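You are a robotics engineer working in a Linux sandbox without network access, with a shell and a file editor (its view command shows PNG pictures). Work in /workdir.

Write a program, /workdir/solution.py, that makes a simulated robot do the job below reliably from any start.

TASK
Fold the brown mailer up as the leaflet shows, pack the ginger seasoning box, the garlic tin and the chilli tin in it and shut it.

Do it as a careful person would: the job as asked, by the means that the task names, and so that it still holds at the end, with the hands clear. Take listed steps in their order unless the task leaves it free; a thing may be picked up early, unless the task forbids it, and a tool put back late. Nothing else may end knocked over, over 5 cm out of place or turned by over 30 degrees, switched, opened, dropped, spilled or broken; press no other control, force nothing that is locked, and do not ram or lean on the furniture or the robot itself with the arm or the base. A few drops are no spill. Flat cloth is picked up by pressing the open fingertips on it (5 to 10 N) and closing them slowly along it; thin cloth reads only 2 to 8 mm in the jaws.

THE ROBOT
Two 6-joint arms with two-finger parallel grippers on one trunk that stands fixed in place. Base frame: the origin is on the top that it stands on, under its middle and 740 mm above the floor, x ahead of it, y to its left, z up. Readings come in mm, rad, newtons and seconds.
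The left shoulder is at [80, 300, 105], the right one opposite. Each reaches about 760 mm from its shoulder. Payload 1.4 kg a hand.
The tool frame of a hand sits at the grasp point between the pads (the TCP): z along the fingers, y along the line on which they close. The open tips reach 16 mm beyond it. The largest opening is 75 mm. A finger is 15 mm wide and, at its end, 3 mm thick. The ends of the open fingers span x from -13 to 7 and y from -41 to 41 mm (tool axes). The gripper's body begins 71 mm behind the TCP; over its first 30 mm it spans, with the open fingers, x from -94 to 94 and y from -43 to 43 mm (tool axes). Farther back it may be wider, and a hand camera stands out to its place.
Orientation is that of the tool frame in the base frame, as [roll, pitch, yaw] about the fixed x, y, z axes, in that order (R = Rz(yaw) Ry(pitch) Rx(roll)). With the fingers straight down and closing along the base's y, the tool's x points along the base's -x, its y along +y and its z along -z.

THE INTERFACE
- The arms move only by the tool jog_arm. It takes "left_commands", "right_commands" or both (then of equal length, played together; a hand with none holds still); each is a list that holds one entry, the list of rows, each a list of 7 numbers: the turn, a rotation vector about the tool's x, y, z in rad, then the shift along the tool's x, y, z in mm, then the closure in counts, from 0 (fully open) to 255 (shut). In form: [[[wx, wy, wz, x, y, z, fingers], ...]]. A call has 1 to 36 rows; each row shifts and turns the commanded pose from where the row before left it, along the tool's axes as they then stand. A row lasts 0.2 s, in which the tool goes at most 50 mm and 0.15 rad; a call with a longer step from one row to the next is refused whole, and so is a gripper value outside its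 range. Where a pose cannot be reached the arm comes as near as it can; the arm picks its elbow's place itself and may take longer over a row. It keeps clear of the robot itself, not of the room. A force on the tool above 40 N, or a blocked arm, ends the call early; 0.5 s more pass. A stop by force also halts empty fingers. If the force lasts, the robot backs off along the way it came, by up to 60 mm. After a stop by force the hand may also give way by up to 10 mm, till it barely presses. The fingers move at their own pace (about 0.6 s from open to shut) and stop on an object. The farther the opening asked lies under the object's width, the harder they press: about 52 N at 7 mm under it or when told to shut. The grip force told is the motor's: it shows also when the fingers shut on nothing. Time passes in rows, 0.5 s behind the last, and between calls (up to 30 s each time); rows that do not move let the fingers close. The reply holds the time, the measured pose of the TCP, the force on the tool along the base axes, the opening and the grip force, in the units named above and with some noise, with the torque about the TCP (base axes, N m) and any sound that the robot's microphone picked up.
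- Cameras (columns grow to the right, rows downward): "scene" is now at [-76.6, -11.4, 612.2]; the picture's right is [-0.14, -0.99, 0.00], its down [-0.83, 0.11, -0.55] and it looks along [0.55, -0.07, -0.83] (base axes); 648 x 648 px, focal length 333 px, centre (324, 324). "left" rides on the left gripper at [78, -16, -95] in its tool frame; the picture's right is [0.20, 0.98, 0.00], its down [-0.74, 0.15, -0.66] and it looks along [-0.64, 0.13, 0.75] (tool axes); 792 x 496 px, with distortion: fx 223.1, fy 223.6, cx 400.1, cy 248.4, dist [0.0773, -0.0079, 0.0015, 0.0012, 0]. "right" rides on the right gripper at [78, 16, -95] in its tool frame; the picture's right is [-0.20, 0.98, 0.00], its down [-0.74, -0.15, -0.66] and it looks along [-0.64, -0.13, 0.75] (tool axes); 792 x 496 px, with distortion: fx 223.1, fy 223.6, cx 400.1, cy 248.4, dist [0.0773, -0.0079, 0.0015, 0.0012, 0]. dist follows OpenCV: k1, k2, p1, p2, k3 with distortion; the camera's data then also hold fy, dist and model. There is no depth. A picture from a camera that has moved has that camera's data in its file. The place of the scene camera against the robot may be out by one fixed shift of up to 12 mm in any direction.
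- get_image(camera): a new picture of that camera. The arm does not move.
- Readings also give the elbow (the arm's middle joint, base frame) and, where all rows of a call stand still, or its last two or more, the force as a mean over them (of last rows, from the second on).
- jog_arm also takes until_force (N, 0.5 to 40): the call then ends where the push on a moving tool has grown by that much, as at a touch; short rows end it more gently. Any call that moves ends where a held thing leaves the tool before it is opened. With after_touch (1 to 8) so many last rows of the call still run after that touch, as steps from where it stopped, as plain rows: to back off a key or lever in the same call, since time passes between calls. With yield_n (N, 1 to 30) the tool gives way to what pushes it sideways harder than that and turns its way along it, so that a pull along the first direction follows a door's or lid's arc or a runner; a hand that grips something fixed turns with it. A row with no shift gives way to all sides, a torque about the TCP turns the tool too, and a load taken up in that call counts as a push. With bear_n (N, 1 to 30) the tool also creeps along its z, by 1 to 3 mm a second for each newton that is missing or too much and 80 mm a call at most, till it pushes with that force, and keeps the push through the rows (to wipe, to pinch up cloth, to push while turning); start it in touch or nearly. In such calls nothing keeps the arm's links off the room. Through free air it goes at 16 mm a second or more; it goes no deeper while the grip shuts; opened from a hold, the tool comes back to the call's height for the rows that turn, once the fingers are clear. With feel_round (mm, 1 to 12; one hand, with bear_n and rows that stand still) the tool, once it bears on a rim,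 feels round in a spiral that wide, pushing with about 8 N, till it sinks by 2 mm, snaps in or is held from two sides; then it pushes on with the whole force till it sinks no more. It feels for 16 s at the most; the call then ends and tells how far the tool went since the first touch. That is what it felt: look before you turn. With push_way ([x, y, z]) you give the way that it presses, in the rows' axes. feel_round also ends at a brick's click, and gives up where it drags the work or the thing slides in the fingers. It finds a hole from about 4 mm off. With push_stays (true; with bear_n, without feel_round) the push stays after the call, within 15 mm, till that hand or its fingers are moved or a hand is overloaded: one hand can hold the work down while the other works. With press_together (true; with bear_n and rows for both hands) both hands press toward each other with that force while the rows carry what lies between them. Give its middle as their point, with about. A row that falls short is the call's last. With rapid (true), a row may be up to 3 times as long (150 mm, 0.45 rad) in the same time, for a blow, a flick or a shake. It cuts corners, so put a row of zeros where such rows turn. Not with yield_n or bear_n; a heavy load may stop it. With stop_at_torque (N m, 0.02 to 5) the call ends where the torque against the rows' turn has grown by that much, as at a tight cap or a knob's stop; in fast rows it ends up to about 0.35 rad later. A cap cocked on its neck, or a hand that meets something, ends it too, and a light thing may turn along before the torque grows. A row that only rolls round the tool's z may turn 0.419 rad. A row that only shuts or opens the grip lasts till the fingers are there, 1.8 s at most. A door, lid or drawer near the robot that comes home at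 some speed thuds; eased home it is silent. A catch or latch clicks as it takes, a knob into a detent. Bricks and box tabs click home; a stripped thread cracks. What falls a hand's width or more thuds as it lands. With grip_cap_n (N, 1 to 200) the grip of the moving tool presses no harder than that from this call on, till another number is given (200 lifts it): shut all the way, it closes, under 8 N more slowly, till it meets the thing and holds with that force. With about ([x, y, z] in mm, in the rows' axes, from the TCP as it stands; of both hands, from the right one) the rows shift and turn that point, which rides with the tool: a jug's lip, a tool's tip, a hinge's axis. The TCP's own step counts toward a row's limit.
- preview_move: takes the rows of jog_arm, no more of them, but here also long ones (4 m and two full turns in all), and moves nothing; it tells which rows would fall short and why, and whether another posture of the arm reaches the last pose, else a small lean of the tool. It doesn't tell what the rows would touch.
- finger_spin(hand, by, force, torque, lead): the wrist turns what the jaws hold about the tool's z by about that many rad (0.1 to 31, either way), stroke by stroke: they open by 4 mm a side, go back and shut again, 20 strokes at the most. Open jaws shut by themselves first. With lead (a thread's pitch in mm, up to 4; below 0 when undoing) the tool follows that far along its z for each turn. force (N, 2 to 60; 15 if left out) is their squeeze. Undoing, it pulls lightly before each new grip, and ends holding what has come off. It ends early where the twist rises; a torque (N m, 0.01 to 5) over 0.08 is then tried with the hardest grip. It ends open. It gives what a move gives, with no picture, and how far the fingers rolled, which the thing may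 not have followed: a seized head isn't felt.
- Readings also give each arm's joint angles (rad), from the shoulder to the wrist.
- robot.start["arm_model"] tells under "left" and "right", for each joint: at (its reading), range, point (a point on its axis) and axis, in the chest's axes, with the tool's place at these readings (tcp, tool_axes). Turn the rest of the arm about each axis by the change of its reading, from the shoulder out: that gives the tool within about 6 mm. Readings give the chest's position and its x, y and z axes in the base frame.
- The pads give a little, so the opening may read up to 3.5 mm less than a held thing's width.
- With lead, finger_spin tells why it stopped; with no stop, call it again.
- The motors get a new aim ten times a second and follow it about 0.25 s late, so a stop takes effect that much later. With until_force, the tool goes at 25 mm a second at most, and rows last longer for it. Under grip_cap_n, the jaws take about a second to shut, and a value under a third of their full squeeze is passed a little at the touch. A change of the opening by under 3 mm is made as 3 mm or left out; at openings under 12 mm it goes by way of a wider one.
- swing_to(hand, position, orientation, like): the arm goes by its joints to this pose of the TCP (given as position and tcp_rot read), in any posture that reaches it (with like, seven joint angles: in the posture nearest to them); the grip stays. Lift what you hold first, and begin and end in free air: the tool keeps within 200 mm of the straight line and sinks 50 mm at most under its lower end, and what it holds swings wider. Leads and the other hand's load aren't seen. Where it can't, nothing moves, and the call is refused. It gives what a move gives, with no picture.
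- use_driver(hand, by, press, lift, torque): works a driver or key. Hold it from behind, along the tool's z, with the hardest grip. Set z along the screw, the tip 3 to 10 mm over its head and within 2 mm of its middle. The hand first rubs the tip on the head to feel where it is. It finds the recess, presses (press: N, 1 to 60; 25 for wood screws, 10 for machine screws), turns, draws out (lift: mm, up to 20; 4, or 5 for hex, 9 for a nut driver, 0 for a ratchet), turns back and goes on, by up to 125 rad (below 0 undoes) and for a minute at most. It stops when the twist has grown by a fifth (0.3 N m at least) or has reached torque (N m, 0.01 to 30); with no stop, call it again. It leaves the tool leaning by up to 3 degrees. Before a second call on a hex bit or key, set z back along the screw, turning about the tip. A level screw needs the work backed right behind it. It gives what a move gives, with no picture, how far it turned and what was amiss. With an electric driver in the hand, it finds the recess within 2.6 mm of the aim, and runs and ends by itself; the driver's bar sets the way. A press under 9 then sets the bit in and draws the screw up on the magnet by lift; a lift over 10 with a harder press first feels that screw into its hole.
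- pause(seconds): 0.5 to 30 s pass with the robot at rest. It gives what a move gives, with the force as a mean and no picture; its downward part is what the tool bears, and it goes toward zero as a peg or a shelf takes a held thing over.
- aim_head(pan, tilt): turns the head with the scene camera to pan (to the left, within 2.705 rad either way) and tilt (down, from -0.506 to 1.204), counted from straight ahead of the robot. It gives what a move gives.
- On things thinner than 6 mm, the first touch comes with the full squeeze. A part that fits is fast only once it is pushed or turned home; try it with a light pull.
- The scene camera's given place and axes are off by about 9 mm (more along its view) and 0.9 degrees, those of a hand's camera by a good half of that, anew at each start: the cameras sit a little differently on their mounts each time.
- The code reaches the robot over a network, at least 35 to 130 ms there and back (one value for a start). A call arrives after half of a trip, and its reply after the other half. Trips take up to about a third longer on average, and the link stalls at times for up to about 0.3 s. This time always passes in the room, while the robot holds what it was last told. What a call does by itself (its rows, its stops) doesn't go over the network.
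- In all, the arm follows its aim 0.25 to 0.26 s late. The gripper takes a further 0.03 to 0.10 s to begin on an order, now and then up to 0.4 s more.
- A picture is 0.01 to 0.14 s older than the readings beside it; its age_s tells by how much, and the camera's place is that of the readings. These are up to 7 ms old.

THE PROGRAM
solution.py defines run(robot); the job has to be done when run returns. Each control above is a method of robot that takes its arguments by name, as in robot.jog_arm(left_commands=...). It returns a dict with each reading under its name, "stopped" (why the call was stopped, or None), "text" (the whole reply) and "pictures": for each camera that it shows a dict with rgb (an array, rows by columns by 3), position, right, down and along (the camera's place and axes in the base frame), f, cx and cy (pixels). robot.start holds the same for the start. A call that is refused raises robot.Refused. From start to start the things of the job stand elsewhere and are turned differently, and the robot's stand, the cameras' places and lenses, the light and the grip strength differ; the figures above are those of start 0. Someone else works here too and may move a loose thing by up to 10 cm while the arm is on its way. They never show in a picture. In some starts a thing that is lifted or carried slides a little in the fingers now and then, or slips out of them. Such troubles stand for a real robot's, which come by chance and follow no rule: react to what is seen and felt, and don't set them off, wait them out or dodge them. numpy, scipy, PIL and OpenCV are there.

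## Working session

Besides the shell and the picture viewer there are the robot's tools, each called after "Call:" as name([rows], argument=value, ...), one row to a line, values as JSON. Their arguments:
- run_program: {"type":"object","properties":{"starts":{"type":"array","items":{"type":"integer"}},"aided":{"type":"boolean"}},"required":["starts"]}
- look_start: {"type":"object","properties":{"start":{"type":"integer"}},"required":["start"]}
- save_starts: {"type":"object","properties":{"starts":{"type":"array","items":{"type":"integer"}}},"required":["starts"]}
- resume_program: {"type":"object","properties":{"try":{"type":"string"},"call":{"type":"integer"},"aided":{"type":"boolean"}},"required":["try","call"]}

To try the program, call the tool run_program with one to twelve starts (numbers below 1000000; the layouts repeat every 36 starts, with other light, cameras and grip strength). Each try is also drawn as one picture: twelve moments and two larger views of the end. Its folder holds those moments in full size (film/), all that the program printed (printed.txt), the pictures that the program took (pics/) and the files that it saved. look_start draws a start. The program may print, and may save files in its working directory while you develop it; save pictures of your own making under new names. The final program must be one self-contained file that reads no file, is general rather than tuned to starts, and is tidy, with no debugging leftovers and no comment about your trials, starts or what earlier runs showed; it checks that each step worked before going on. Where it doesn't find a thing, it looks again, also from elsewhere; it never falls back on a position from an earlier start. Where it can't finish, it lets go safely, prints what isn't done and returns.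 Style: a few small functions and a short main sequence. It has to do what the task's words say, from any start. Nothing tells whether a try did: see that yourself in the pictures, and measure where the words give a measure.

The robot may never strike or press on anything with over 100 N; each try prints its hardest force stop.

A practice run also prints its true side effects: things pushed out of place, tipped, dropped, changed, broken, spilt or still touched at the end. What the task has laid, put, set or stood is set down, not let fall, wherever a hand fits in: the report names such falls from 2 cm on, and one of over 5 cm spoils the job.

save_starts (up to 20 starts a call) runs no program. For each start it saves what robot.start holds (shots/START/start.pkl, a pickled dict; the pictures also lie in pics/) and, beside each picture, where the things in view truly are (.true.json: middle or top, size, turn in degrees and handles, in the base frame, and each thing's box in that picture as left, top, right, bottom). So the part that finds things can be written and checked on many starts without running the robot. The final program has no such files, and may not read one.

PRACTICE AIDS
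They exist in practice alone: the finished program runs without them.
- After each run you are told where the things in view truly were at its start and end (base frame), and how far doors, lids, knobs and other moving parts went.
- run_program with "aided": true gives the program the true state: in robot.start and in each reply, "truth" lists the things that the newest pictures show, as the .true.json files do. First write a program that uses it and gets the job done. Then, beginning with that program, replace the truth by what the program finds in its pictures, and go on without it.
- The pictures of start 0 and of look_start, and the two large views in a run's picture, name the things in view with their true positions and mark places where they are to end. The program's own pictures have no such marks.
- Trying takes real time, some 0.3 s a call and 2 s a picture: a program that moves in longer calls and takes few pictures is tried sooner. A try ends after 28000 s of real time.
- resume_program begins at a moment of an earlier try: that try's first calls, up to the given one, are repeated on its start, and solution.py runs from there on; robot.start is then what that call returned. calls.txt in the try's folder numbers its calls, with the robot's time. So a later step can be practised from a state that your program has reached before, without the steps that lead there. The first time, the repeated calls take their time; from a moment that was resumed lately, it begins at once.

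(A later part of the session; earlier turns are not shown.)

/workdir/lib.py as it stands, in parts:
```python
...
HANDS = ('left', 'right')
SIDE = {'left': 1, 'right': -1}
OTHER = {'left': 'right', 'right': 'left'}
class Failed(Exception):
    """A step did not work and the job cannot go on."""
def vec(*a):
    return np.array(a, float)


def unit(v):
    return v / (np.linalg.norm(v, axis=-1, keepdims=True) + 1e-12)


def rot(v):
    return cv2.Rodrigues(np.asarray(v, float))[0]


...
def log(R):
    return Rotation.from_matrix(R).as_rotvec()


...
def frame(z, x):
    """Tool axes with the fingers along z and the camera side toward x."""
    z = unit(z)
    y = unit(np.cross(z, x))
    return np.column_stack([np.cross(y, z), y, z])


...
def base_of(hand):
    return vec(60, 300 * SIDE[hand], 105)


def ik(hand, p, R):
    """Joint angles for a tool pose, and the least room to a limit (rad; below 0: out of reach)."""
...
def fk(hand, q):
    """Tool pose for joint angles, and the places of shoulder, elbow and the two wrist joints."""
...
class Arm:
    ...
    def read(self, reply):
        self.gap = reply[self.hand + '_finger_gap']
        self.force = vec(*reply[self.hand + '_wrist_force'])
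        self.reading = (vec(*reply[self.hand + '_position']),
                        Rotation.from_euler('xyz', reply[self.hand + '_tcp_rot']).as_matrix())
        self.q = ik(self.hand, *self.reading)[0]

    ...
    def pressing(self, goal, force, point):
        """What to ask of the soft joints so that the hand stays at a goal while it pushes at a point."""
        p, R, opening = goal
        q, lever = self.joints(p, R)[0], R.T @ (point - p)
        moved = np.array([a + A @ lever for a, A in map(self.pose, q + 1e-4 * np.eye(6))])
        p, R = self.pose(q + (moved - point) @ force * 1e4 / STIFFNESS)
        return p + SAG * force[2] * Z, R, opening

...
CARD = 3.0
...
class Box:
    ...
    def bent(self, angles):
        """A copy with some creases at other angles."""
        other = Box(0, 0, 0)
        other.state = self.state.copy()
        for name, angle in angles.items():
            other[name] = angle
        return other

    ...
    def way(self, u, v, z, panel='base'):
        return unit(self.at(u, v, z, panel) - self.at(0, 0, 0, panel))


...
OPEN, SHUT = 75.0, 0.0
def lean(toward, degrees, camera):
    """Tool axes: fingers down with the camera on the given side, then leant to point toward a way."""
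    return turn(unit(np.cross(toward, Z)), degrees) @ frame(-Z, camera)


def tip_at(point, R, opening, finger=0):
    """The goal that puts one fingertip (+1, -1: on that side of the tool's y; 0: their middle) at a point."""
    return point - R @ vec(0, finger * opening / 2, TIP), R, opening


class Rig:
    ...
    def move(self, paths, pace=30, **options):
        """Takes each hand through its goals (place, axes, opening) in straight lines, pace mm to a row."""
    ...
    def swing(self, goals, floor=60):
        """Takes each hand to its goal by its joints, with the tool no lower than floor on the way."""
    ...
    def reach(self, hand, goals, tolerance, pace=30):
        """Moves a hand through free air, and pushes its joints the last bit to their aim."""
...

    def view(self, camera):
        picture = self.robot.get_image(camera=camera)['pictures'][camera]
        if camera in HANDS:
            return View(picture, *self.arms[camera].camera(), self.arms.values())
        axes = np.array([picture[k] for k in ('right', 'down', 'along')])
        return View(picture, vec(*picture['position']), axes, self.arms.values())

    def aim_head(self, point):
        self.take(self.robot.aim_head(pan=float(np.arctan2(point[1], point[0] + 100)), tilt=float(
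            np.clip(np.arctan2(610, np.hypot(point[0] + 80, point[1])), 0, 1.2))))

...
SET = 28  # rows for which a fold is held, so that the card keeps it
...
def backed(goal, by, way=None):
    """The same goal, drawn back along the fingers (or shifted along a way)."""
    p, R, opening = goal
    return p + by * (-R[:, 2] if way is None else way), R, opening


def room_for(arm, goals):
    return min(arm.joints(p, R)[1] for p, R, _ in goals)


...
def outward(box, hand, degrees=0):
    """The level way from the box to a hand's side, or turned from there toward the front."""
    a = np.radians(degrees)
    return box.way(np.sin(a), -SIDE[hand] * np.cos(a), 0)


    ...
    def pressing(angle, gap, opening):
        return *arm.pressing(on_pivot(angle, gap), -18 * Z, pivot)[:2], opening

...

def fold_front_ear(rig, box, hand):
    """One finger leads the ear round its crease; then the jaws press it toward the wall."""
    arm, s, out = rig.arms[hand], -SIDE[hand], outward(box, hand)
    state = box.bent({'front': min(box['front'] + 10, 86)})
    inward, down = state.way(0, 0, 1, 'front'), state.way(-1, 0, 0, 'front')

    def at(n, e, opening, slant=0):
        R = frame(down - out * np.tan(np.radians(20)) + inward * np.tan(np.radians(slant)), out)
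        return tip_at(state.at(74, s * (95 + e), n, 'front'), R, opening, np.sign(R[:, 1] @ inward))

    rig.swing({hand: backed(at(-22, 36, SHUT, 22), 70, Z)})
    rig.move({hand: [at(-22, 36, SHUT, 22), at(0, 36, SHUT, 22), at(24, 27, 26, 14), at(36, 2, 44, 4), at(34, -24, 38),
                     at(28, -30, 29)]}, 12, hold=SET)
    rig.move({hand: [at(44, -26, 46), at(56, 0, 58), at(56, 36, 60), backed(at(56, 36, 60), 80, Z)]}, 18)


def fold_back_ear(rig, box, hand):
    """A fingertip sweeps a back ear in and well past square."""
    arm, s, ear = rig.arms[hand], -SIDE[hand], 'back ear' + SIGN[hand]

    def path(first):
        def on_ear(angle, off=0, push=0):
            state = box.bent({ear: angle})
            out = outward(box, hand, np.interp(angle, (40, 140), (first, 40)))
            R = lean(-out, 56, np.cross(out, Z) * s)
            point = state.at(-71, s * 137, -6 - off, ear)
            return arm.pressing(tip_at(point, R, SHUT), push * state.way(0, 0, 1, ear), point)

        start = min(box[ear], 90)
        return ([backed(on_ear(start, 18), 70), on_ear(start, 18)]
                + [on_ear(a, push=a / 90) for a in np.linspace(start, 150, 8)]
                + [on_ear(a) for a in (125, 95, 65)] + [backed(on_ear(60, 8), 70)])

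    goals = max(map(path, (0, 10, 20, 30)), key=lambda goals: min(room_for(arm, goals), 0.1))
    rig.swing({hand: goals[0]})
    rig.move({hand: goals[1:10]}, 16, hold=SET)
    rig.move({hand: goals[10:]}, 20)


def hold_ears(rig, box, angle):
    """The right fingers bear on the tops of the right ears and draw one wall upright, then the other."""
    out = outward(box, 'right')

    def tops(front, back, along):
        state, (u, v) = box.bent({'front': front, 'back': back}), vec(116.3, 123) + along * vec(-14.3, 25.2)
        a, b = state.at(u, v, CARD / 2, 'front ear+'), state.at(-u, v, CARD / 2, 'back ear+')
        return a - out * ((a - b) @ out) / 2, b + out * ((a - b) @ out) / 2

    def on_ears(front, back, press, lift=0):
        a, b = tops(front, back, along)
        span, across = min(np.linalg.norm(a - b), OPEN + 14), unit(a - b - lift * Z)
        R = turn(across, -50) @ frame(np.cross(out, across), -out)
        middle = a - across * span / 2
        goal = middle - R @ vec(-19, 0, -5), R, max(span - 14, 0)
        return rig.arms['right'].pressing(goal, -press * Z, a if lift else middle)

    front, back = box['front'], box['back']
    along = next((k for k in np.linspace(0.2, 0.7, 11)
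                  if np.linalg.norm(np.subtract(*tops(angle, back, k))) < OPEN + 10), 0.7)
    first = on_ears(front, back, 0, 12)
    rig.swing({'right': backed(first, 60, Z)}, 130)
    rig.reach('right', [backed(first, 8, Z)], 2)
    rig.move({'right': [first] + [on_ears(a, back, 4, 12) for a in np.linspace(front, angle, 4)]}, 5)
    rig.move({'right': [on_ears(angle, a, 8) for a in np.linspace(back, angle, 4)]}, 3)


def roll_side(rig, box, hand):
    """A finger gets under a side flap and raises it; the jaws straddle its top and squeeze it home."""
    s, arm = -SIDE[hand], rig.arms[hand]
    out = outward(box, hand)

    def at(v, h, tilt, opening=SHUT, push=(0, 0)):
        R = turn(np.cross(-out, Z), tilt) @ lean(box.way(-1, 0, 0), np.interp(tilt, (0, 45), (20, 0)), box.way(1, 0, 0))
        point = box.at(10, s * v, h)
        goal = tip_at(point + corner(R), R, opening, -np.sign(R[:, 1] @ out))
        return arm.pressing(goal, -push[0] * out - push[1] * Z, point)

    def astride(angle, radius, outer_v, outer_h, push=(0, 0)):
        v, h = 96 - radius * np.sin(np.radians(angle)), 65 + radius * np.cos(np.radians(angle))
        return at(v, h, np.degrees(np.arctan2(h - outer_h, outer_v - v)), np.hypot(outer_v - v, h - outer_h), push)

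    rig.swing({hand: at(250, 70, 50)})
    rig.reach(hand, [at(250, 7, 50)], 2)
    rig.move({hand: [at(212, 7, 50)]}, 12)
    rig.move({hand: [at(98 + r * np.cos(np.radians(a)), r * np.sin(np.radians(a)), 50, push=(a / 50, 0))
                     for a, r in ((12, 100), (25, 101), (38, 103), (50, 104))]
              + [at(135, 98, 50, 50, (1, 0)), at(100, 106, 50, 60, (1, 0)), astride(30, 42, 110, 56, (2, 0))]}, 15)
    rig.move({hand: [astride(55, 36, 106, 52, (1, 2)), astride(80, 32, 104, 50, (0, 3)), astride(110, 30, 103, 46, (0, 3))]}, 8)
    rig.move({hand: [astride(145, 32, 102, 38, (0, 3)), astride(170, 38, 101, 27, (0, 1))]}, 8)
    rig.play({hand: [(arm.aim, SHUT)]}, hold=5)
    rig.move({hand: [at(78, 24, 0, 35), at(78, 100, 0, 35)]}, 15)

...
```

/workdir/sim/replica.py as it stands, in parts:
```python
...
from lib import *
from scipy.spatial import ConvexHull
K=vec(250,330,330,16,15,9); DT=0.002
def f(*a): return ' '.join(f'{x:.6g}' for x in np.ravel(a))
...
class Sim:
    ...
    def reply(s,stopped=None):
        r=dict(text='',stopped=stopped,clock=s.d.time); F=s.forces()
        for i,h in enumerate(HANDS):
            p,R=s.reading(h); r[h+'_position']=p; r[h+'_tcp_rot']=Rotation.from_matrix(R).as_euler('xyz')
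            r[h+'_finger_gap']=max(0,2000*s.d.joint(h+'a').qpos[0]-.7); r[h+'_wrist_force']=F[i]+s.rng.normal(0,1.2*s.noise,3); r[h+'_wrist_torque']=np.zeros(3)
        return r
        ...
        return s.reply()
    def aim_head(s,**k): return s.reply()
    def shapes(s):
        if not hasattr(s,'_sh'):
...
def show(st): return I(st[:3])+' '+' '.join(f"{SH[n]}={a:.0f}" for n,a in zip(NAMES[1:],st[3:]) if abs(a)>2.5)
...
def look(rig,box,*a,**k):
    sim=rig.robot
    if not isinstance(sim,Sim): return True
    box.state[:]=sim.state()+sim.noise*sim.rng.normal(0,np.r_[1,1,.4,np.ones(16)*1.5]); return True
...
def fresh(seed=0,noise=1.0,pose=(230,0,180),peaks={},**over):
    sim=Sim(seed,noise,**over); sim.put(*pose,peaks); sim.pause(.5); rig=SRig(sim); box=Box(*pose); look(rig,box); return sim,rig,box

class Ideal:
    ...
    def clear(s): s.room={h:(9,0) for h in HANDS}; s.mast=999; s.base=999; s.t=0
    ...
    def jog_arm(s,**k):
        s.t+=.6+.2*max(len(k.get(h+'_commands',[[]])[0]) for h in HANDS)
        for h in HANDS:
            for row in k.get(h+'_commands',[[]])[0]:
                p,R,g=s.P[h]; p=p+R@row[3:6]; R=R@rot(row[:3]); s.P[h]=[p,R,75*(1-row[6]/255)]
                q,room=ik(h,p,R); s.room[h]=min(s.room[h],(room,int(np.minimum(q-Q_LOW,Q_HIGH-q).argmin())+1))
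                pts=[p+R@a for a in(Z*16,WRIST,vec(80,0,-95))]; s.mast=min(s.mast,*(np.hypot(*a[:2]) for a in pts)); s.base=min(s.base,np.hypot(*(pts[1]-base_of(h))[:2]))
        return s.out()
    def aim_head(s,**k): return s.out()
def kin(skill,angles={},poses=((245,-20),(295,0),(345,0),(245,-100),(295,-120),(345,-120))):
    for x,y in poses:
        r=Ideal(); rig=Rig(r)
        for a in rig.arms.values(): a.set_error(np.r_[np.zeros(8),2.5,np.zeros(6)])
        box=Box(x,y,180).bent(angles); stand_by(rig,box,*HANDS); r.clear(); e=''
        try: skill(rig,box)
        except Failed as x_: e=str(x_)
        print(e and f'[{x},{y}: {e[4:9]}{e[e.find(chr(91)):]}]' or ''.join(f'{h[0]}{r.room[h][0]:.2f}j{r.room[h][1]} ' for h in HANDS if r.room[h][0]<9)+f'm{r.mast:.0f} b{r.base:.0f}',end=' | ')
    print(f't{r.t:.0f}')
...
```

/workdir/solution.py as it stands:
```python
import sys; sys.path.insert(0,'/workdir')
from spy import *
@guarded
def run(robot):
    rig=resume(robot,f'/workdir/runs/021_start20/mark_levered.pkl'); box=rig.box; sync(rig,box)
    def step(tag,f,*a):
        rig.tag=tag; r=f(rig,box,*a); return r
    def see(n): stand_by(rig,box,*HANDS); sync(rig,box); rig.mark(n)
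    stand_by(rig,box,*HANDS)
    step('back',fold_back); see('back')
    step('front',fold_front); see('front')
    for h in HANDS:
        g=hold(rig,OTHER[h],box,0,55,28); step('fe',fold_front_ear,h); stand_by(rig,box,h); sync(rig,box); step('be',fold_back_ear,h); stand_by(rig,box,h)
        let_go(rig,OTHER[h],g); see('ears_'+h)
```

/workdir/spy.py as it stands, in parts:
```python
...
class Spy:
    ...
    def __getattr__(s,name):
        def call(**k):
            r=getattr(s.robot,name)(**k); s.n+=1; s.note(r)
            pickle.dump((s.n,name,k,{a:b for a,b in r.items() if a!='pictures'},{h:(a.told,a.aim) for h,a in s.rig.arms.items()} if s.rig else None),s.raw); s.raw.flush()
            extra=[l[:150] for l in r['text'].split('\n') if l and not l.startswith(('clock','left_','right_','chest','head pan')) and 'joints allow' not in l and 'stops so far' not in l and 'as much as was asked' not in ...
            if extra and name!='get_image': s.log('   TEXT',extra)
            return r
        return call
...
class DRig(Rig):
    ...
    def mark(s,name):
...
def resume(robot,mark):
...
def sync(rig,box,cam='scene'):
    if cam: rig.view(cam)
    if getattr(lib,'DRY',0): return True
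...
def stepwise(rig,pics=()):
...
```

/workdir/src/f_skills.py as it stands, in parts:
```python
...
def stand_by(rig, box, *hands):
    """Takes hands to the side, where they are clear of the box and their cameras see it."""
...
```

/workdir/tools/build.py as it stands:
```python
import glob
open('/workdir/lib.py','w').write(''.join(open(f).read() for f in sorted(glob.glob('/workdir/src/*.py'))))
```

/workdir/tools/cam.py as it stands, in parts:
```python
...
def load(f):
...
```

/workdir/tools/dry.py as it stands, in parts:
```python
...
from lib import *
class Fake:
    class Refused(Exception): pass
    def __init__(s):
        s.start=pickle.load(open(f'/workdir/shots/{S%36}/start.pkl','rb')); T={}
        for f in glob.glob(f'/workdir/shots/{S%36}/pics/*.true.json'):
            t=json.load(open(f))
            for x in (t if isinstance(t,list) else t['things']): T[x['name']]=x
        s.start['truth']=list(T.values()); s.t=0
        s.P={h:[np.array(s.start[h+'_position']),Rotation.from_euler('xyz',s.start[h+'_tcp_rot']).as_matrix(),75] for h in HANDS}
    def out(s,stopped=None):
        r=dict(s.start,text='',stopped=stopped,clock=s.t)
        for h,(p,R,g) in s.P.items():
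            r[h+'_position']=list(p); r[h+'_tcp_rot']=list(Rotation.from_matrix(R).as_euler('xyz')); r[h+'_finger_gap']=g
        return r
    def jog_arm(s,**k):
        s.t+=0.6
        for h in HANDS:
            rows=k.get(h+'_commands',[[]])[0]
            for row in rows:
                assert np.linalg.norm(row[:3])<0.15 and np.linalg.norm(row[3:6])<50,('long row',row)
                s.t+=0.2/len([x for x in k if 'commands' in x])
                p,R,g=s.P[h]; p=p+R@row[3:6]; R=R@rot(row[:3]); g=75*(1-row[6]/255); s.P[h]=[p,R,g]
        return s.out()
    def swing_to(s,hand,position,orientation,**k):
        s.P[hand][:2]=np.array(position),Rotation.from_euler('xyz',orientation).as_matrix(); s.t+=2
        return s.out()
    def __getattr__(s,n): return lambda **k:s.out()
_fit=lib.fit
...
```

```bash
cd /workdir
cat cal/selfc2.py; cat runs/023_start20/solution.py | head -60; python3 - <<'E'
import pickle
L=pickle.load(open('/workdir/sim/layouts.pkl','rb'))
print(type(L)); print(L[0] if not isinstance(L,dict) else list(L.items())[0])
E
```

```text
from selfc import *
A=samples((20,56),'body'); B=samples((21,57),'other arm')
def pack(S,who):
    T=[parts(h if who else OTHER[h],*P[h if who else OTHER[h]]) for l,h,P,g in S]
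    return [np.array([t[i] for t in T]) for i in range(3)]
a=pack(A,1); la=np.array([s[0] for s in A]); ga=np.array([s[3] for s in A])
b=pack(B,1); c=pack(B,0); lb=np.array([s[0] for s in B])
H0=np.array([(-5,0,-5,22),(-40,0,-45,40),(-60,0,-80,45),(-10,0,-80,45),(78,-16,-95,25),(25,-8,-110,20),(-44,0,-125,35),(-44,0,-166,40)],float)
def balls(T,H,x):
    p,R,J=T; C=p[:,None]+np.einsum('nij,kj->nki',R,H[:,:3]); link=unit(J[:,3]-J[:,2]); ac=unit(np.cross(Z,J[:,2]-J[:,0]*1)); up=np.cross(link,ac)
    E=[J[:,2],J[:,3]+up*x[1],J[:,1]*.33+J[:,2]*.67,J[:,1]*.67+J[:,2]*.33,J[:,1]]
    return np.concatenate([C,np.stack(E,1)],1),np.r_[H[:,3],x[0],x[2],x[3],x[3],x[3]]
def seg(C,a,b):
    d=b-a; t=np.clip(((C-a)*d).sum(-1)/(d*d).sum(-1),0,1); return np.linalg.norm(C-a-t[...,None]*d,axis=-1)
x0=np.r_[H0.ravel(),40,50,35,35, 60,100,55, 0,0,-40,30, 40,0,50]
def model(x):
    H=x[:32].reshape(8,4); y=x[32:36]; bx,bh,br,m0,mh,m1,mr,ur,fx,fr=x[36:]
    C,r=balls(a,H,y); n=10
    d=[(seg(C[:,:n],vec(bx,300,-50),vec(bx,300,bh))-r[:n]-br).min(1),(seg(C,vec(m0,0,mh),vec(m1,0,400))-r-mr).min(1),
       (seg(C[:,:8],a[2][:,None,0],a[2][:,None,1])-r[:8]-ur).min(1),(np.linalg.norm(C-vec(fx,0,0),axis=-1)-r-fr).min(1)]
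    Cb,_=balls(b,H,y); Cc,_=balls(c,H,y); Cc=Cc*(1,-1,1)
    return np.array(d),(np.linalg.norm(Cb[:,:,None]-Cc[:,None],axis=-1)-r[:,None]-r).min((1,2))
def res(x):
    d,e=model(x); d=d.min(0); f=lambda d,l:np.where(l==-1,d+4,np.where(l==1,d-4,np.minimum(d-5,0)))
    return np.r_[f(d,la)/5,f(e,lb)/5,(x-x0)/25]
s=least_squares(res,x0,loss='soft_l1',max_nfev=60,x_scale=10); x=s.x
print(x[:32].reshape(8,4)); print(x[32:]); d,e=model(x)
for nm,dd,l in(('body',d.min(0),la),('hands',e,lb)):
    print(nm,'bad',np.percentile(dd[l==-1],[0,5,50,95,99,100]),'ok',np.percentile(dd[l==1],[0,5,50,95,100]))
print(np.bincount(d[:,la==-1].argmin(0))); pickle.dump(x,open('/workdir/cal/selfc.pkl','wb'))
import sys; sys.path.insert(0,'/workdir')
from spy import *
def rows(cur,poses,g):
    out=[]; p0,R0=cur
    for p,R in poses:
        out.append([*map(float,log(R0.T@R)),*map(float,R0.T@(p-p0)),g]); p0,R0=p,R
    return [out]
def ok(h,poses):
    n=0
    for p,R in poses:
        if ik(h,p,R)[1]<0.04: break
        n+=1
    return n
@guarded
def run(robot):
    rig=Rig(robot); rig.park(*HANDS); rng=np.random.default_rng(START); U=rng.uniform; out=[]; t0=time.time()
    cur={h:rig.arms[h].told for h in HANDS}
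    while len(out)<(5 if getattr(lib,'DRY',0) else 260):
        g=int(rng.choice([0,255]))
        if START%2==0:
            h=HANDS[rng.integers(2)]; R=lean(heading(U(-110,110)),U(0,62),heading(U(0,360))); y=SIDE[h]*U(-60,380); z=U(5,130)
            d=heading(180+U(-30,30)); P={h:[tip_at(vec(370,y,z)+d*8*i,R,0)[:2] for i in range(36)]}; n=ok(h,P[h])
        else:
            h=HANDS[rng.integers(2)]; o=OTHER[h]; x=U(250,380)
            Ro=lean(heading(SIDE[h]*90+U(-70,70)),U(0,55),heading(U(0,360))); R=lean(heading(-SIDE[h]*90+U(-110,110)),U(0,50),heading(U(0,360)))
            a=vec(x+U(-70,70),SIDE[h]*280,U(5,110)); b=tip_at(vec(x,SIDE[o]*U(0,60),U(5,70)),Ro,0)[:2]
            P={h:[tip_at(a-SIDE[h]*Y*9*i,R,0)[:2] for i in range(36)],o:[b]*36}; n=min(ok(h,P[h]),ok(o,P[o]))
        if n<14: continue
        P={k:v[:n] for k,v in P.items()}
        try: r=robot.preview_move(**{k+'_commands':rows(cur[k],v,g) for k,v in P.items()})['text']
        except robot.Refused as e: r='REFUSED '+str(e)
        out.append((h,P,g,r))
        if time.time()-t0>420: break
    pickle.dump(out,open('prev.pkl','wb')); print(len(out),time.time()-t0)
<class 'dict'>
(0, {'edge': 434.0, 'T': {'brown mailer': {'name': 'brown mailer', 'centre': [301.0, -265.0, 2.0], 'size': [196.0, 113.0, 3.0], 'yaw': 104.0, 'tilt': 0, 'foot_top_z': [0.0, 3.0]}, 'ginger seasoning box': {'name': 'ginger seasoning box', 'centre': [303.0, 116.0, 17.0], 'size': [85.0, 48.0, 17.0], 'yaw': 104.0, 'tilt': 0, 'foot_top_z': [8.0, 25.0]}, 'brown mailer inside': {'name': 'brown mailer inside', 'top': [298.0, -266.0, 3.0], 'size': [152.0, 86.0], 'yaw': 104.0}, 'garlic tin': {'name': 'garlic tin', 'centre': [216.0, 94.0, 17.0], 'size': [50.0, 50.0, 17.0], 'yaw': 104.0, 'tilt': 0, 'foot_top_z': [8.0, 25.0]}, 'chilli tin':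 {'name': 'chilli tin', 'centre': [128.0, 72.0, 17.0], 'size': [50.0, 50.0, 17.0], 'yaw': 104.0, 'tilt': 0, 'foot_top_z': [8.0, 25.0]}, 'brown mailer front wall': {'name': 'brown mailer front wall', 'centre': [387.0, -243.0, 2.0], 'moves': 'turns', 'axis': [0.24, -0.97, 0.0], 'pivot': [356.0, -251.0, 2.0], 'now': 0.0, 'shut_open': [90.0, 0.0]}, 'brown mailer left front ear': {'name': 'brown mailer left front ear', 'centre': [415.0, -360.0, 2.0], 'handles': [[416.0, -380.0, 2.0]], 'moves': 'turns', 'axis': [-0.97, -0.24, 0.0], 'pivot': [411.0, -335.0, 2.0], 'now': -0.0, 'shut_open': [90.0, 0.0]}, 'brown mailer left outer wall': {'name': 'brown mailer left outer wall', 'centre': [333.0, -391.0, 2.0], 'moves': 'turns', 'axis': [-0.97, -0.24, 0.0], 'pivot': [325.0, -360.0, 2.0], 'now': -0.0, 'shut_open': [90.0, 0.0]}, 'brown mailer left wall top': {'name': 'brown mailer left wall top', 'centre': [342.0, -425.0, 2.0], 'moves': 'turns', 'axis': [-0.97, -0.24, 0.0], 'pivot': [341.0, -421.0, 2.0], 'now': 0.0, 'shut_open': [90.0, 0.0]}, 'brown mailer left inner wall': {'name': 'brown mailer left inner wall', 'centre': [350.0, -458.0, 2.0], 'handles': [[355.0, -481.0, 2.0]], 'moves': 'turns', 'axis': [-0.97, -0.24, 0.0], 'pivot': [342.0, -428.0, 2.0], 'now': 0.0, 'shut_open': [90.0, 0.0]}, 'brown mailer right front ear': {'name': 'brown mailer right front ear', 'centre': [356.0, -127.0, 2.0], 'handles': [[348.0, -109.0, 2.0]], 'moves': 'turns', 'axis': [0.97, 0.24, 0.0], 'pivot': [365.0, -151.0, 2.0], 'now': -0.0, 'shut_open': [90.0, 0.0]}, 'brown mailer back wall': {'name': 'brown mailer back wall', 'centre': [216.0, -286.0, 2.0], 'moves': 'turns', 'axis': [-0.24, 0.97, 0.0], 'pivot': [247.0, -278.0, 2.0], 'now': -0.0, 'shut_open': [90.0, 0.0]}, 'brown mailer left back ear': {'name':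 'brown mailer left back ear', 'centre': [247.0, -402.0, 2.0], 'handles': [[255.0, -420.0, 2.0]], 'moves': 'turns', 'axis': [-0.97, -0.24, 0.0], 'pivot': [238.0, -378.0, 2.0], 'now': 0.0, 'shut_open': [90.0, 0.0]}, 'brown mailer right outer wall': {'name': 'brown mailer right outer wall', 'centre': [270.0, -139.0, 2.0], 'moves': 'turns', 'axis': [0.97, 0.24, 0.0], 'pivot': [278.0, -169.0, 2.0], 'now': -0.0, 'shut_open': [90.0, 0.0]}, 'brown mailer right wall top': {'name': 'brown mailer right wall top', 'centre': [261.0, -105.0, 2.0], 'moves': 'turns', 'axis': [0.97, 0.24, 0.0], 'pivot': [262.0, -108.0, 2.0], 'now': 0.0, 'shut_open': [90.0, 0.0]}, 'brown mailer right back ear': {'name': 'brown mailer right back ear', 'centre': [188.0, -169.0, 2.0], 'handles': [[187.0, -150.0, 2.0]], 'moves': 'turns', 'axis': [0.97, 0.24, 0.0], 'pivot': [192.0, -194.0, 2.0], 'now': 0.0, 'shut_open': [90.0, 0.0]}}})
```

```bash
cd /workdir/cal; cat selfc.py | head -30; python3 selfc2.py
```

```text
import sys,pickle,re; sys.path.insert(0,'/workdir')
from lib import *
from scipy.optimize import least_squares
np.set_printoptions(precision=0,suppress=True,linewidth=200)
D={s:pickle.load(open(f'/workdir/runs/023_start{s}/prev.pkl','rb')) for s in(20,56,21,57)}
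def samples(keys,why):
    S=[]
    for s in keys:
        for h,P,g,r in D[s]:
            n=len(P[h]); m=re.findall(r'\(row (\d+): ([^;]*);',r)
            if m:
                k=min(int(a) for a,_ in m)
                if k==1 or any(why not in b for a,b in m if int(a)==k): continue
                idx=[(k-1,-1),(k-2,1)]+[(j,2) for j in range(k-6,0,-5)]
            elif r.startswith('every'): idx=[(j,2) for j in range(n-1,0,-4)][:4]
            else: continue
            for j,l in idx: S.append((l,h,{a:b[j] for a,b in P.items()},g))
    return S
def parts(h,p,R):
    q=ik(h,p,R)[0]; sh,el,pi,wr=fk(h,q)[2]; M=np.diag([1,SIDE[h],1])
    return p@M,M@R@M,np.array([sh,el,pi,wr])@M
if __name__=='__main__':
    S=[s for s in samples((20,56),'body') if s[0]==-1]; print(len(S))
    rows=[]
    for l,h,P,g in S:
        p,R,J=parts(h,*P[h]); pts=dict(tip=p+R@vec(0,0,16),cam=p+R@vec(78,-16,-95),body=p+R@vec(-80,0,-75),body2=p+R@vec(0,0,-75),wr=J[3],pi=J[2])
        best=min((np.hypot(*(v-o)[:2]),k,on,v[2]) for k,v in pts.items() for on,o in(('base',vec(60,300,0)),('mast',vec(0,0,0))))
        rows.append(best)
    import collections
    for key in sorted({r[1:3] for r in rows}):
[[  -1.  -65.  -47.    3.]
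 [ -96.   28.  -26.    5.]
 [ -88.  -59.  -62.    7.]
 [ -13.   52.  -62.   19.]
 [  83.  -19. -111.   12.]
 [  22.    7. -108.   -1.]
 [ -39.  -34. -112.   10.]
 [ -48.    3. -160.   36.]]
[  51.   66.   35.   39.  -10.  -13.  145.   35.    8. -118.   23.   49.  -18.   79.]
body bad [-32. -14.  -3.  12.  26.  81.] ok [-25.  -7.   3.  17.  86.]
hands bad [-19. -12.  -3.   8.  19.  26.] ok [-12.  -5.   4.  14.  31.]
[ 36  46 178   7]
```

```bash
cd /workdir; python3 - <<'E'
s=open('src/f_skills.py').read()
a=s.index("def fold_front_ear"); b=s.index("def fold_back_ear")
s=s[:a]+'''def on_front(rig, hand, box, angle, opening, press=0):
    """The goal that has the top of the front wall between the fingers, with the hand leaning off to its side."""
    state, out = box.bent({'front': angle}), outward(box, hand)
    R = frame(state.way(-1, 0, 0, 'front') - out * np.tan(np.radians(34)), out)
    point = state.at(95, -SIDE[hand] * 52, CARD / 2, 'front')
    return rig.arms[hand].pressing(tip_at(point, R, opening), -press * Z, point)


def grip_front(rig, hand, box):
    """Holds the mailer by its front wall and presses it on the table."""
    goal = on_front(rig, hand, box, box['front'], 40)
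    rig.swing({hand: backed(goal, 90, Z)}, 130)
    rig.reach(hand, [goal], 3)
    rig.move({hand: [on_front(rig, hand, box, box['front'], SHUT)]}, hold=3)
    rig.move({hand: [on_front(rig, hand, box, box['front'], SHUT, 12)]}, 5)
    return goal


def release(rig, hand, goal):
    rig.move({hand: [(*goal[:2], SHUT), goal, backed(goal, 90, Z)]}, 20)


def fold_front_ear(rig, box, hand):
    """One finger leads the ear round its crease; then the jaws press it toward the wall."""
    s, out = -SIDE[hand], outward(box, hand)
    inward, down = box.way(0, 0, 1, 'front'), box.way(-1, 0, 0, 'front')

    def path(tilt, slant):
        def at(n, e, opening):
            R = frame(down - out * np.tan(np.radians(tilt)) + inward * np.tan(np.radians(slant)), out)
            return tip_at(box.at(86, s * (95 + e), n, 'front'), R, opening, np.sign(R[:, 1] @ inward))

        return [backed(at(-26, 36, SHUT), 70, Z), at(-26, 36, SHUT), at(0, 36, SHUT), at(24, 27, 26), at(36, 2, 44),
                at(34, -24, 38), at(26, -30, 27), at(44, -26, 46), at(56, 0, 58), backed(at(56, 10, 60), 80, Z)]

    goals = rig.choose(hand, [path(tilt, slant) for slant in (0, -10, -18) for tilt in (20, 10, 30)])
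    rig.swing({hand: goals[0]}, 130)
    rig.move({hand: goals[1:7]}, 12, hold=SET)
    rig.move({hand: goals[7:]}, 18)


'''+s[b:]
s=s.replace("goals = max(map(path, (0, 10, 20, 30)), key=lambda goals: min(room_for(arm, goals), 0.1))","goals = rig.choose(hand, map(path, (0, 10, 20, 30)))")
a=s.index("def hold_ears"); b=s.index("def roll_side")
open('/workdir/src/old_hold_ears.txt','w').write(s[a:b])
s=s[:a]+'''def raise_back(rig, box, hand):
    """A fingertip nudges the back wall upright from behind."""
    def path(swivel):
        out = outward(box, hand, swivel)
        R = lean(-out, 70, np.cross(out, Z) * -SIDE[hand])

        def behind(angle, v, off):
            return tip_at(box.bent({'back': angle}).at(-100, -SIDE[hand] * v, -3 - off, 'back'), R, SHUT)

        start = behind(box['back'], 150, 16)
        return [backed(start, 60), start, behind(box['back'], 80, 16), behind(92, 80, 0), behind(70, 80, 16), start,
                backed(start, 60)]

    goals = rig.choose(hand, map(path, (-10, 0, 10)))
    rig.swing({hand: backed(goals[0], 50, Z)})
    rig.move({hand: goals[:4]}, 15, hold=2)
    rig.move({hand: goals[4:] + [backed(goals[0], 50, Z)]}, 20)


'''+s[b:]
open('src/f_skills.py','w').write(s)
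s=open('src/e_rig.py').read()
s=s.replace('''    def view(self, camera):''','''    def choose(self, hand, paths):
        """The first of some paths that the arm can follow without meeting the robot."""
        arm = self.arms[hand]
        for goals in paths:
            joints, room = zip(*(arm.joints(p, R) for p, R, _ in goals))
            if min(room) > 0.04:
                poses = [arm.told] + [fk(hand, q)[:2] for q in joints]
                rows = [[*map(float, log(R0.T @ R)), *map(float, R0.T @ (p - p0)), 128]
                        for (p0, R0), (p, R) in zip(poses, poses[1:])]
                if self.robot.preview_move(**{hand + '_commands': [rows]})['text'].startswith('every'):
                    return goals
        raise Failed(f'the {hand} arm finds no way to reach the place')

    def view(self, camera):''')
open('src/e_rig.py','w').write(s)
E
python3 tools/build.py
cat > sim/selfcol.py <<'E'
"""fitted self-collision model (offline stand-in for preview_move)"""
import sys,pickle; sys.path.insert(0,'/workdir')
from lib import *
_x=pickle.load(open('/workdir/cal/selfc.pkl','rb')); _H=_x[:32].reshape(8,4); _y=_x[32:36]
def _balls(h,p,R):
    q=ik(h,p,R)[0]; M=np.diag([1,SIDE[h],1]); J=np.array(fk(h,q)[2])@M; p=p@M; R=M@R@M
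    link=unit(J[3]-J[2]); up=np.cross(link,unit(np.cross(Z,J[2]-J[0])))
    return np.r_[p+_H[:,:3]@R.T,[J[2],J[3]+up*_y[1],J[1]*.33+J[2]*.67,J[1]*.67+J[2]*.33,J[1]]],np.r_[_H[:,3],_y[0],_y[2],_y[3],_y[3],_y[3]],J
def _seg(C,a,b):
    d=b-a; t=np.clip((C-a)@d/(d@d),0,1); return np.linalg.norm(C-a-t[:,None]*d,axis=-1)
def body_gap(h,p,R):
    C,r,J=_balls(h,p,R); bx,bh,br,m0,mh,m1,mr,ur,fx,fr=_x[36:]
    return min((_seg(C[:10],vec(bx,300,-50),vec(bx,300,bh))-r[:10]-br).min(),(_seg(C,vec(m0,0,mh),vec(m1,0,400))-r-mr).min(),(_seg(C[:8],J[0],J[1])-r[:8]-ur).min(),(np.linalg.norm(C-vec(fx,0,0),axis=-1)-r-fr).min())
def hand_gap(L,Rr):
    A,r,_=_balls('left',*L); B,_,_=_balls('right',*Rr); B=B*(1,-1,1)
    return (np.linalg.norm(A[:,None]-B,axis=-1)-r[:,None]-r).min()
def preview(P,k,margin=5):
    P={h:tuple(P[h][:2]) for h in HANDS}
    for h in HANDS:
        for row in k.get(h+'_commands',[[]])[0]:
            p,R=P[h]; P[h]=(p+R@row[3:6],R@rot(row[:3]))
            if body_gap(h,*P[h])<margin or hand_gap(P['left'],P['right'])<margin: return dict(text='short')
    return dict(text='every row')
E
python3 - <<'E'
s=open('/workdir/sim/replica.py').read()
s=s.replace("from scipy.spatial import ConvexHull","from scipy.spatial import ConvexHull\nimport selfcol")
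s=s.replace("    def aim_head(s,**k): return s.reply()","    def aim_head(s,**k): return s.reply()\n    def preview_move(s,**k): return selfcol.preview(s.cmd,k)")
s=s.replace("    def aim_head(s,**k): return s.out()","    def aim_head(s,**k): return s.out()\n    def preview_move(s,**k): return selfcol.preview(s.P,k)")
s=s.replace("s.mast=min(s.mast,*(np.hypot(*a[:2]) for a in pts)); s.base=min(s.base,np.hypot(*(pts[1]-base_of(h))[:2]))","s.mast=min(s.mast,selfcol.body_gap(h,p,R)); s.base=min(s.base,selfcol.hand_gap(s.P['left'][:2],s.P['right'][:2]))")
s=s.replace("f'm{r.mast:.0f} b{r.base:.0f}'","f'B{r.mast:.0f} H{r.base:.0f}'").replace("f'[{x},{y}: {e[4:9]}{e[e.find(chr(91)):]}]'","f'[{x},{y}: {e[4:9]}{e[e.find(chr(91)):] if chr(91) in e else chr(63)}]'")
open('/workdir/sim/replica.py','w').write(s)
s=open('/workdir/tools/dry.py').read()
s=s.replace("    def __getattr__(s,n)","    def preview_move(s,**k): return selfcol.preview(s.P,k)\n    def __getattr__(s,n)").replace("class Fake:","sys.path.insert(0,'/workdir/sim'); import selfcol\nclass Fake:")
open('/workdir/tools/dry.py','w').write(s)
s=open('/workdir/spy.py').read()
s=s.replace("if extra and name!='get_image'","if extra and name!='get_image' and not r['text'].startswith('every')")
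open('/workdir/spy.py','w').write(s)
E
cat > /tmp/k1.py <<'E'
import sys; sys.path.insert(0,'/workdir/sim')
from replica import *
A={'front':79,'back':77}
for h in HANDS:
    print(h)
    kin(lambda r,b:grip_front(r,h,b),A)
    for f in (fold_front_ear,fold_back_ear,raise_back,roll_side):
        def sk(r,b):
            grip_front(r,OTHER[h],b); r.robot.clear(); f(r,b,h)
        print(f.__name__[-9:],end=' '); kin(sk,A)
E
python3 /tmp/k1.py; python3 - <<'E'
import pickle
D=pickle.load(open('/workdir/runs/023_start20/prev.pkl','rb'))
print([r for *_,r in D if r.startswith('every')][0]); print([r for *_,r in D if not r.startswith('every')][0][:600])
E
```

```text
left
l0.22j4 B54 H169 | l0.22j4 B75 H160 | l0.24j4 B102 H159 | l0.22j4 B50 H169 | l0.24j4 B76 H159 | l0.26j4 B103 H159 | t8
front_ear l0.20j4 B11 H16 | l0.20j4 B43 H16 | l0.23j4 B89 H17 | l0.21j4 B50 H14 | l0.23j4 B71 H15 | l0.25j4 B99 H16 | t15
_back_ear l0.15j3 B47 H77 | l0.17j4 B70 H77 | l0.19j4 B95 H76 | l0.22j4 B57 H75 | l0.23j4 B67 H71 | l0.24j4 B93 H70 | t19
aise_back [245,-20: left [344. 200. 115.]] | l0.02j4 B67 H170 | [345,0: left [431. 221. 115.]] | l0.16j4 B58 H172 | l0.17j4 B67 H170 | l0.17j4 B90 H169 | t10
roll_side l0.16j4 B9 H43 | l0.16j4 B48 H43 | l0.18j4 B79 H42 | l0.20j4 B36 H42 | l0.22j4 B60 H41 | l0.23j4 B87 H40 | t23
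right
r0.18j4 B27 H169 | r0.22j4 B75 H160 | r0.24j4 B102 H159 | r0.12j4 B5 H245 | r0.12j4 B44 H259 | r0.16j4 B86 H258 | t8
front_ear r0.14j4 B15 H16 | r0.20j4 B43 H16 | r0.23j4 B89 H17 | [245,-100: right?] | r0.11j4 B6 H16 | r0.15j4 B53 H16 | t15
_back_ear r0.10j3 B31 H78 | r0.17j4 B70 H77 | r0.19j4 B95 H76 | r0.07j4 B25 H80 | r0.09j4 B58 H80 | r0.12j4 B89 H79 | t18
aise_back [245,-20: right[ 331. -241.  115.]] | r0.02j4 B67 H170 | [345,0: right[ 431. -221.  115.]] | [245,-100: right?] | [295,-120: right?] | [345,-120: right?] | t0
roll_side r0.12j4 B10 H43 | r0.16j4 B48 H43 | r0.18j4 B79 H42 | [245,-100: right[ 235. -362.   80.]] | [295,-120: right[ 285. -382.   80.]] | [345,-120: right[ 335. -382.   80.]] | t0
every row is in reach
left hand would fall short: row 32, 33, 34, 35, 36 (row 32: the arm would meet the robot's body; short by 7.0 mm and 0.0 rad; no clear posture reaches the last pose from here)
```

```bash
cd /workdir; python3 - <<'E'
s=open('src/f_skills.py').read()
a=s.index("def raise_back"); b=s.index("def roll_side")
s=s[:a]+'''def raise_back(rig, box, hand):
    """A fingertip behind the root of a wing nudges the back wall upright."""
    def path(swivel):
        out = outward(box, hand, swivel)
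        R = lean(-out, 45, np.cross(out, Z) * -SIDE[hand])

        def behind(angle, v, off):
            state = box.bent({'back': angle, 'lid': 0})
            return tip_at(state.at(-160, -SIDE[hand] * v, -6 - off, 'lid'), R, SHUT)

        start = behind(box['back'], 175, 25)
        return [backed(start, 30), behind(box['back'], 98, 25), behind(80, 98, 0), behind(97, 98, 0),
                behind(70, 98, 15), behind(70, 180, 15)]

    goals = rig.choose(hand, map(path, (0, 10, 20)))
    rig.swing({hand: goals[0]}, 130)
    rig.move({hand: goals[:4]}, 15, hold=2)
    rig.move({hand: goals[4:]}, 20)


'''+s[b:]
open('src/f_skills.py','w').write(s)
E
python3 tools/build.py; python3 /tmp/k1.py | grep aise
cat > /tmp/t10.py <<'E'
import sys,time; sys.path.insert(0,'/workdir/sim')
from replica import *
from multiprocessing import Pool
def one(seed):
    one_=len(sys.argv)>1; o=[]
    sim,rig,box=fresh(seed,float(seed>0),(271,-5,183),{'front':156,'back':154,'inner+':30,'inner-':30},edge=385); rig.loud=None
    def step(f,*a):
        rig.loud=one_ or None; look(rig,box); r=f(rig,box,*a); o.append(' '.join(f'{x:.0f}' for x in sim.state()[3:5])); return r
    stand_by(rig,box,*HANDS)
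    h='right'
    g=grip_front(rig,OTHER[h],box); step(fold_front_ear,h); stand_by(rig,box,h); step(fold_back_ear,h); stand_by(rig,box,h); step(raise_back,h); stand_by(rig,box,h)
    rig.move({OTHER[h]:[on_front(rig,OTHER[h],box,89,SHUT,12)]},5)
    s1=show(sim.state()); step(roll_side,h)
    return f"{seed} {'LATCH' if sim.latched else 'no   '} F{sim.fmax:.0f} {' | '.join(o)} {s1[12:]}"
if len(sys.argv)>1: print(one(int(sys.argv[1])))
else:
    for r in Pool().map(one,range(4)): print(r)
E
python3 /tmp/t10.py 0 | cut -c1-200
```

```text
aise_back l0.16j4 B58 H174 | l0.15j4 B70 H173 | l0.08j4 B89 H173 | l0.18j4 B58 H171 | l0.19j4 B68 H168 | l0.20j4 B92 H168 | t9
aise_back r0.12j4 B65 H174 | r0.15j4 B70 H173 | r0.08j4 B89 H173 | r0.08j4 B69 H175 | r0.04j4 B83 H175 | r0.12j4 B106 H170 | t9
67  R(189,-139,95) e(0,0,0) F(0,0,0) g0  | (270,2,184) fr=79 ba=63 in+=15 in-=14 
119  R(222,-74,32) e(0,-4,-1) F(-1,-1,3) g27  | (269,1,183) fr=79 ba=65 fe+=143 in+=15 in-=14 
130  R(238,-109,115) e(0,0,0) F(0,0,0) g59  | (269,1,183) fr=79 ba=65 fe+=81 in+=15 in-=14 
142  R(242,-270,154) e(0,1,0) F(0,0,0) g74  | (268,0,183) fr=79 ba=65 fe+=81 in+=15 in-=14 
157  R(364,-190,43) e(0,0,0) F(0,0,0) g0  | (268,0,183) fr=79 ba=65 fe+=81 in+=15 in-=14 
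220  R(312,-60,27) e(1,0,0) F(0,-1,0) g0  | (270,3,184) fr=79 ba=58 fe+=81 be+=136 ou+=3 in+=15 in-=14 
237  R(306,-185,65) e(0,0,-1) F(0,0,0) g0  | (270,8,185) fr=79 ba=63 fe+=81 be+=81 ou+=3 to+=3 in+=15 in-=13 
253  R(242,-268,154) e(0,0,0) F(0,0,0) g74  | (271,11,185) fr=79 ba=63 fe+=81 be+=81 ou+=3 to+=3 in+=15 in-=13 
267  R(421,-172,100) e(0,0,0) F(0,0,0) g0  | (271,14,186) fr=79 ba=63 fe+=81 be+=81 ou+=3 to+=4 in+=15 wi+=-3 to-=-3 in-=13 
287  R(334,-82,104) e(2,-1,-1) F(1,-1,0) g0  | (271,13,186) fr=81 ba=91 li=5 fe+=80 be+=81 ou+=3 to+=5 in+=15 wi+=8 to-=-3 in-=13 
299  R(400,-157,91) e(0,0,0) F(0,0,0) g0  | (270,11,186) fr=80 ba=67 fe+=80 be+=81 ou+=3 to+=5 in+=15 wi+=8 to-=-3 in-=13 
313  R(242,-256,154) e(0,0,0) F(0,0,0) g74  | (270,12,186) fr=80 ba=63 fe+=80 be+=81 ou+=3 to+=5 in+=15 wi+=7 to-=-3 in-=12 
328  L(207,54,38) e(8,-22,13) F(0,-4,9) g2  | (268,8,184) fr=90 ba=70 fe+=80 be+=81 to+=5 in+=15 wi+=7 to-=-3 in-=13 
343  R(277,-242,70) e(0,0,0) F(0,0,0) g0  | (267,8,184) fr=90 ba=70 fe+=80 be+=81 to+=5 in+=15 wi+=8 to-=-3 in-=13 
351  R(277,-242,7) e(0,0,0) F(0,0,0) g0  | (267,8,184) fr=90 ba=70 fe+=80 be+=81 to+=4 in+=15 wi+=8 to-=-3 in-=13 
358  R(276,-206,6) e(2,-2,-1) F(1,-3,0) g0  | (268,9,184) fr=90 ba=70 fe+=80 be+=81 to+=4 in+=14 wi+=8 to-=-3 in-=13 
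376  R(266,-85,79) e(1,-1,-1) F(1,-2,0) g57  | (268,10,184) fr=90 ba=69 fe+=90 be+=92 ou+=90 to+=15 in+=19 wi+=8 in-=13 
411  R(263,-74,55) e(0,8,6) F(2,0,6) g36  | (268,9,182) fr=88 ba=69 tu=3 fe+=90 be+=96 ou+=90 to+=46 in+=65 wi+=8 in-=13 
426  R(268,-81,42) e(3,7,13) F(-6,-4,33) g16  | (269,11,183) fr=88 ba=69 tu=3 fe+=90 be+=89 ou+=89 to+=37 in+=118 wi+=8 to-=-3 in-=12 
435  R(272,-79,40) e(7,10,11) F(-6,-4,32) g17  | (270,13,184) fr=89 ba=69 tu=3 fe+=90 be+=89 ou+=89 to+=38 in+=119 wi+=8 to-=-3 in-=12 
446  R(266,-89,102) e(1,0,0) F(0,0,0) g34  | (269,13,184) fr=89 ba=65 tu=3 fe+=85 be+=81 ou+=43 to+=26 in+=61 wi+=7 to-=-3 in-=12 
0 no    F39 79 65 | 79 63 | 80 67 | 89 65 fr=90 ba=70 fe+=80 be+=81 to+=5 in+=15 wi+=7 to-=-3 in-=13
```

```bash
cd /workdir; cat > solution.py <<'E'
import sys; sys.path.insert(0,'/workdir')
from spy import *
@guarded
def run(robot):
    rig=resume(robot,f'/workdir/runs/034_start20/mark_front.pkl'); box=rig.box; sync(rig,box)
    def step(tag,f,*a):
        rig.tag=tag; r=f(rig,box,*a); return r
    h='right'; o='left'
    def see(n=None): stand_by(rig,box,h); sync(rig,box); n and rig.mark(n)
    rig.tag='grip'; g=grip_front(rig,o,box); sync(rig,box)
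    step('fe',fold_front_ear,h); see('fe'); step('be',fold_back_ear,h); see('be'); step('raise',raise_back,h); see()
    rig.move({o:[on_front(rig,o,box,89,SHUT,12)]},5); sync(rig,box); rig.mark('ready')
    stepwise(rig,(8,9,10,11,12,13)); step('roll',roll_side,h); del rig.move; see('rolled'); rig.view(h)
E
python3 tools/dry.py 20 | tail -5
```

```text
dry time 94
```

Call:
resume_program(try="034_start20", call=176, aided=true)

```text
start 20: the program ran to its end; ended at 499 s after 55 calls; force stops 0; side effects: kit box front is still touched; picture: runs/035_start20/film.png
truly, at the start (base frame, mm): brown mailer middle [246.0, 115.0, 2.0], turned 105.0 degrees; ginger seasoning box middle [297.0, 403.0, 17.0], turned 33.0 degrees; brown mailer inside top [243.0, 114.0, 3.0], turned 105.0 degrees; garlic tin middle [248.0, 478.0, 17.0], turned 33.0 degrees; chilli tin middle [199.0, 553.0, 17.0], turned 33.0 degrees; brown mailer right front ear middle [300.0, 253.0, 2.0], turned to -0.0 degrees (shut 90.0, open 0.0); brown mailer front wall middle [331.0, 137.0, 2.0], turned to 0.0 degrees (shut 90.0, open 0.0); brown mailer right outer wall middle [213.0, 241.0, 2.0], turned to -0.0 degrees (shut 90.0, open 0.0); brown mailer right wall top middle [204.0, 274.0, 2.0], turned to 0.0 degrees (shut 90.0, open 0.0); brown mailer right inner wall middle [196.0, 307.0, 2.0], turned to 0.0 degrees (shut 90.0, open 0.0); white prep board middle [248.0, 478.0, 4.0], turned 33.0 degrees; brown mailer left inner wall middle [297.0, -78.0, 2.0], turned to 0.0 degrees (shut 90.0, open 0.0); brown mailer left wall top middle [288.0, -44.0, 2.0], turned to 0.0 degrees (shut 90.0, open 0.0); brown mailer left front ear middle [361.0, 21.0, 2.0],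 turned to -0.0 degrees (shut 90.0, open 0.0); brown mailer right back ear middle [132.0, 209.0, 2.0], turned to 0.0 degrees (shut 90.0, open 0.0); brown mailer left outer wall middle [280.0, -11.0, 2.0], turned to -0.0 degrees (shut 90.0, open 0.0)
truly, at the end (base frame, mm): brown mailer middle [277.0, 7.0, 2.0], turned -83.0 degrees; ginger seasoning box middle [300.0, 404.0, 17.0], turned 34.0 degrees; brown mailer inside top [281.0, 7.0, 3.0], turned -83.0 degrees; garlic tin middle [250.0, 479.0, 17.0], turned 34.0 degrees; chilli tin middle [200.0, 554.0, 17.0], turned 34.0 degrees; brown mailer left front ear middle [206.0, 119.0, 32.0], turned to -1.2 degrees (shut 90.0, open 0.0); brown mailer front wall middle [221.0, 0.0, 33.0], turned to 89.1 degrees (shut 90.0, open 0.0); brown mailer left outer wall middle [262.0, 136.0, 2.0], turned to 0.4 degrees (shut 90.0, open 0.0); brown mailer left wall top middle [258.0, 171.0, 2.0], turned to -0.1 degrees (shut 90.0, open 0.0); brown mailer left back ear middle [327.0, 133.0, 31.0], turned to -1.1 degrees (shut 90.0, open 0.0); brown mailer back wall middle [341.0, 14.0, 32.0], turned to 76.7 degrees (shut 90.0, open 0.0); brown mailer left inner wall middle [254.0, 204.0, 8.0], turned to 11.1 degrees (shut 90.0, open 0.0); brown mailer right front ear middle [256.0, -91.0, 32.0], turned to 90.0 degrees (shut 90.0, open 0.0); brown mailer left lid wing middle [347.0, 126.0, 117.0], turned to -1.3 degrees (shut 90.0, open 0.0); brown mailer lid middle [359.0, 16.0, 117.0], turned to 0.9 degrees (shut 90.0, open 0.0); brown mailer right wall top middle [293.0, -132.0, 54.0], turned to 15.9 degrees (shut 90.0, open 0.0)
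truly, parts that move: brown mailer right front ear turns from 90 (shut) to 0 (open) degrees: -0 at the start, -2 to 153.9 on the way, 90 at the end; brown mailer front wall turns from 90 (shut) to 0 (open) degrees: 0 at the start, 0 to 135.5 on the way, 89.1 at the end; brown mailer right outer wall turns from 90 (shut) to 0 (open) degrees: -0 at the start, -0 to 90.4 on the way, 50.8 at the end; brown mailer right wall top turns from 90 (shut) to 0 (open) degrees: 0 at the start, -0.4 to 37.5 on the way, 15.9 at the end; brown mailer right inner wall turns from 90 (shut) to 0 (open) degrees: 0 at the start, 0 to 122.5 on the way, 68.5 at the end; brown mailer left inner wall turns from 90 (shut) to 0 (open) degrees: 0 at the start, 0 to 11.1 on the way, 11.1 at the end; brown mailer left wall top turns from 90 (shut) to 0 (open) degrees: 0 at the start, -0.4 to 0 on the way, -0.1 at the end; brown mailer left front ear turns from 90 (shut) to 0 (open) degrees: -0 at the start, -2 to -0 on the way, -1.2 at the end
```

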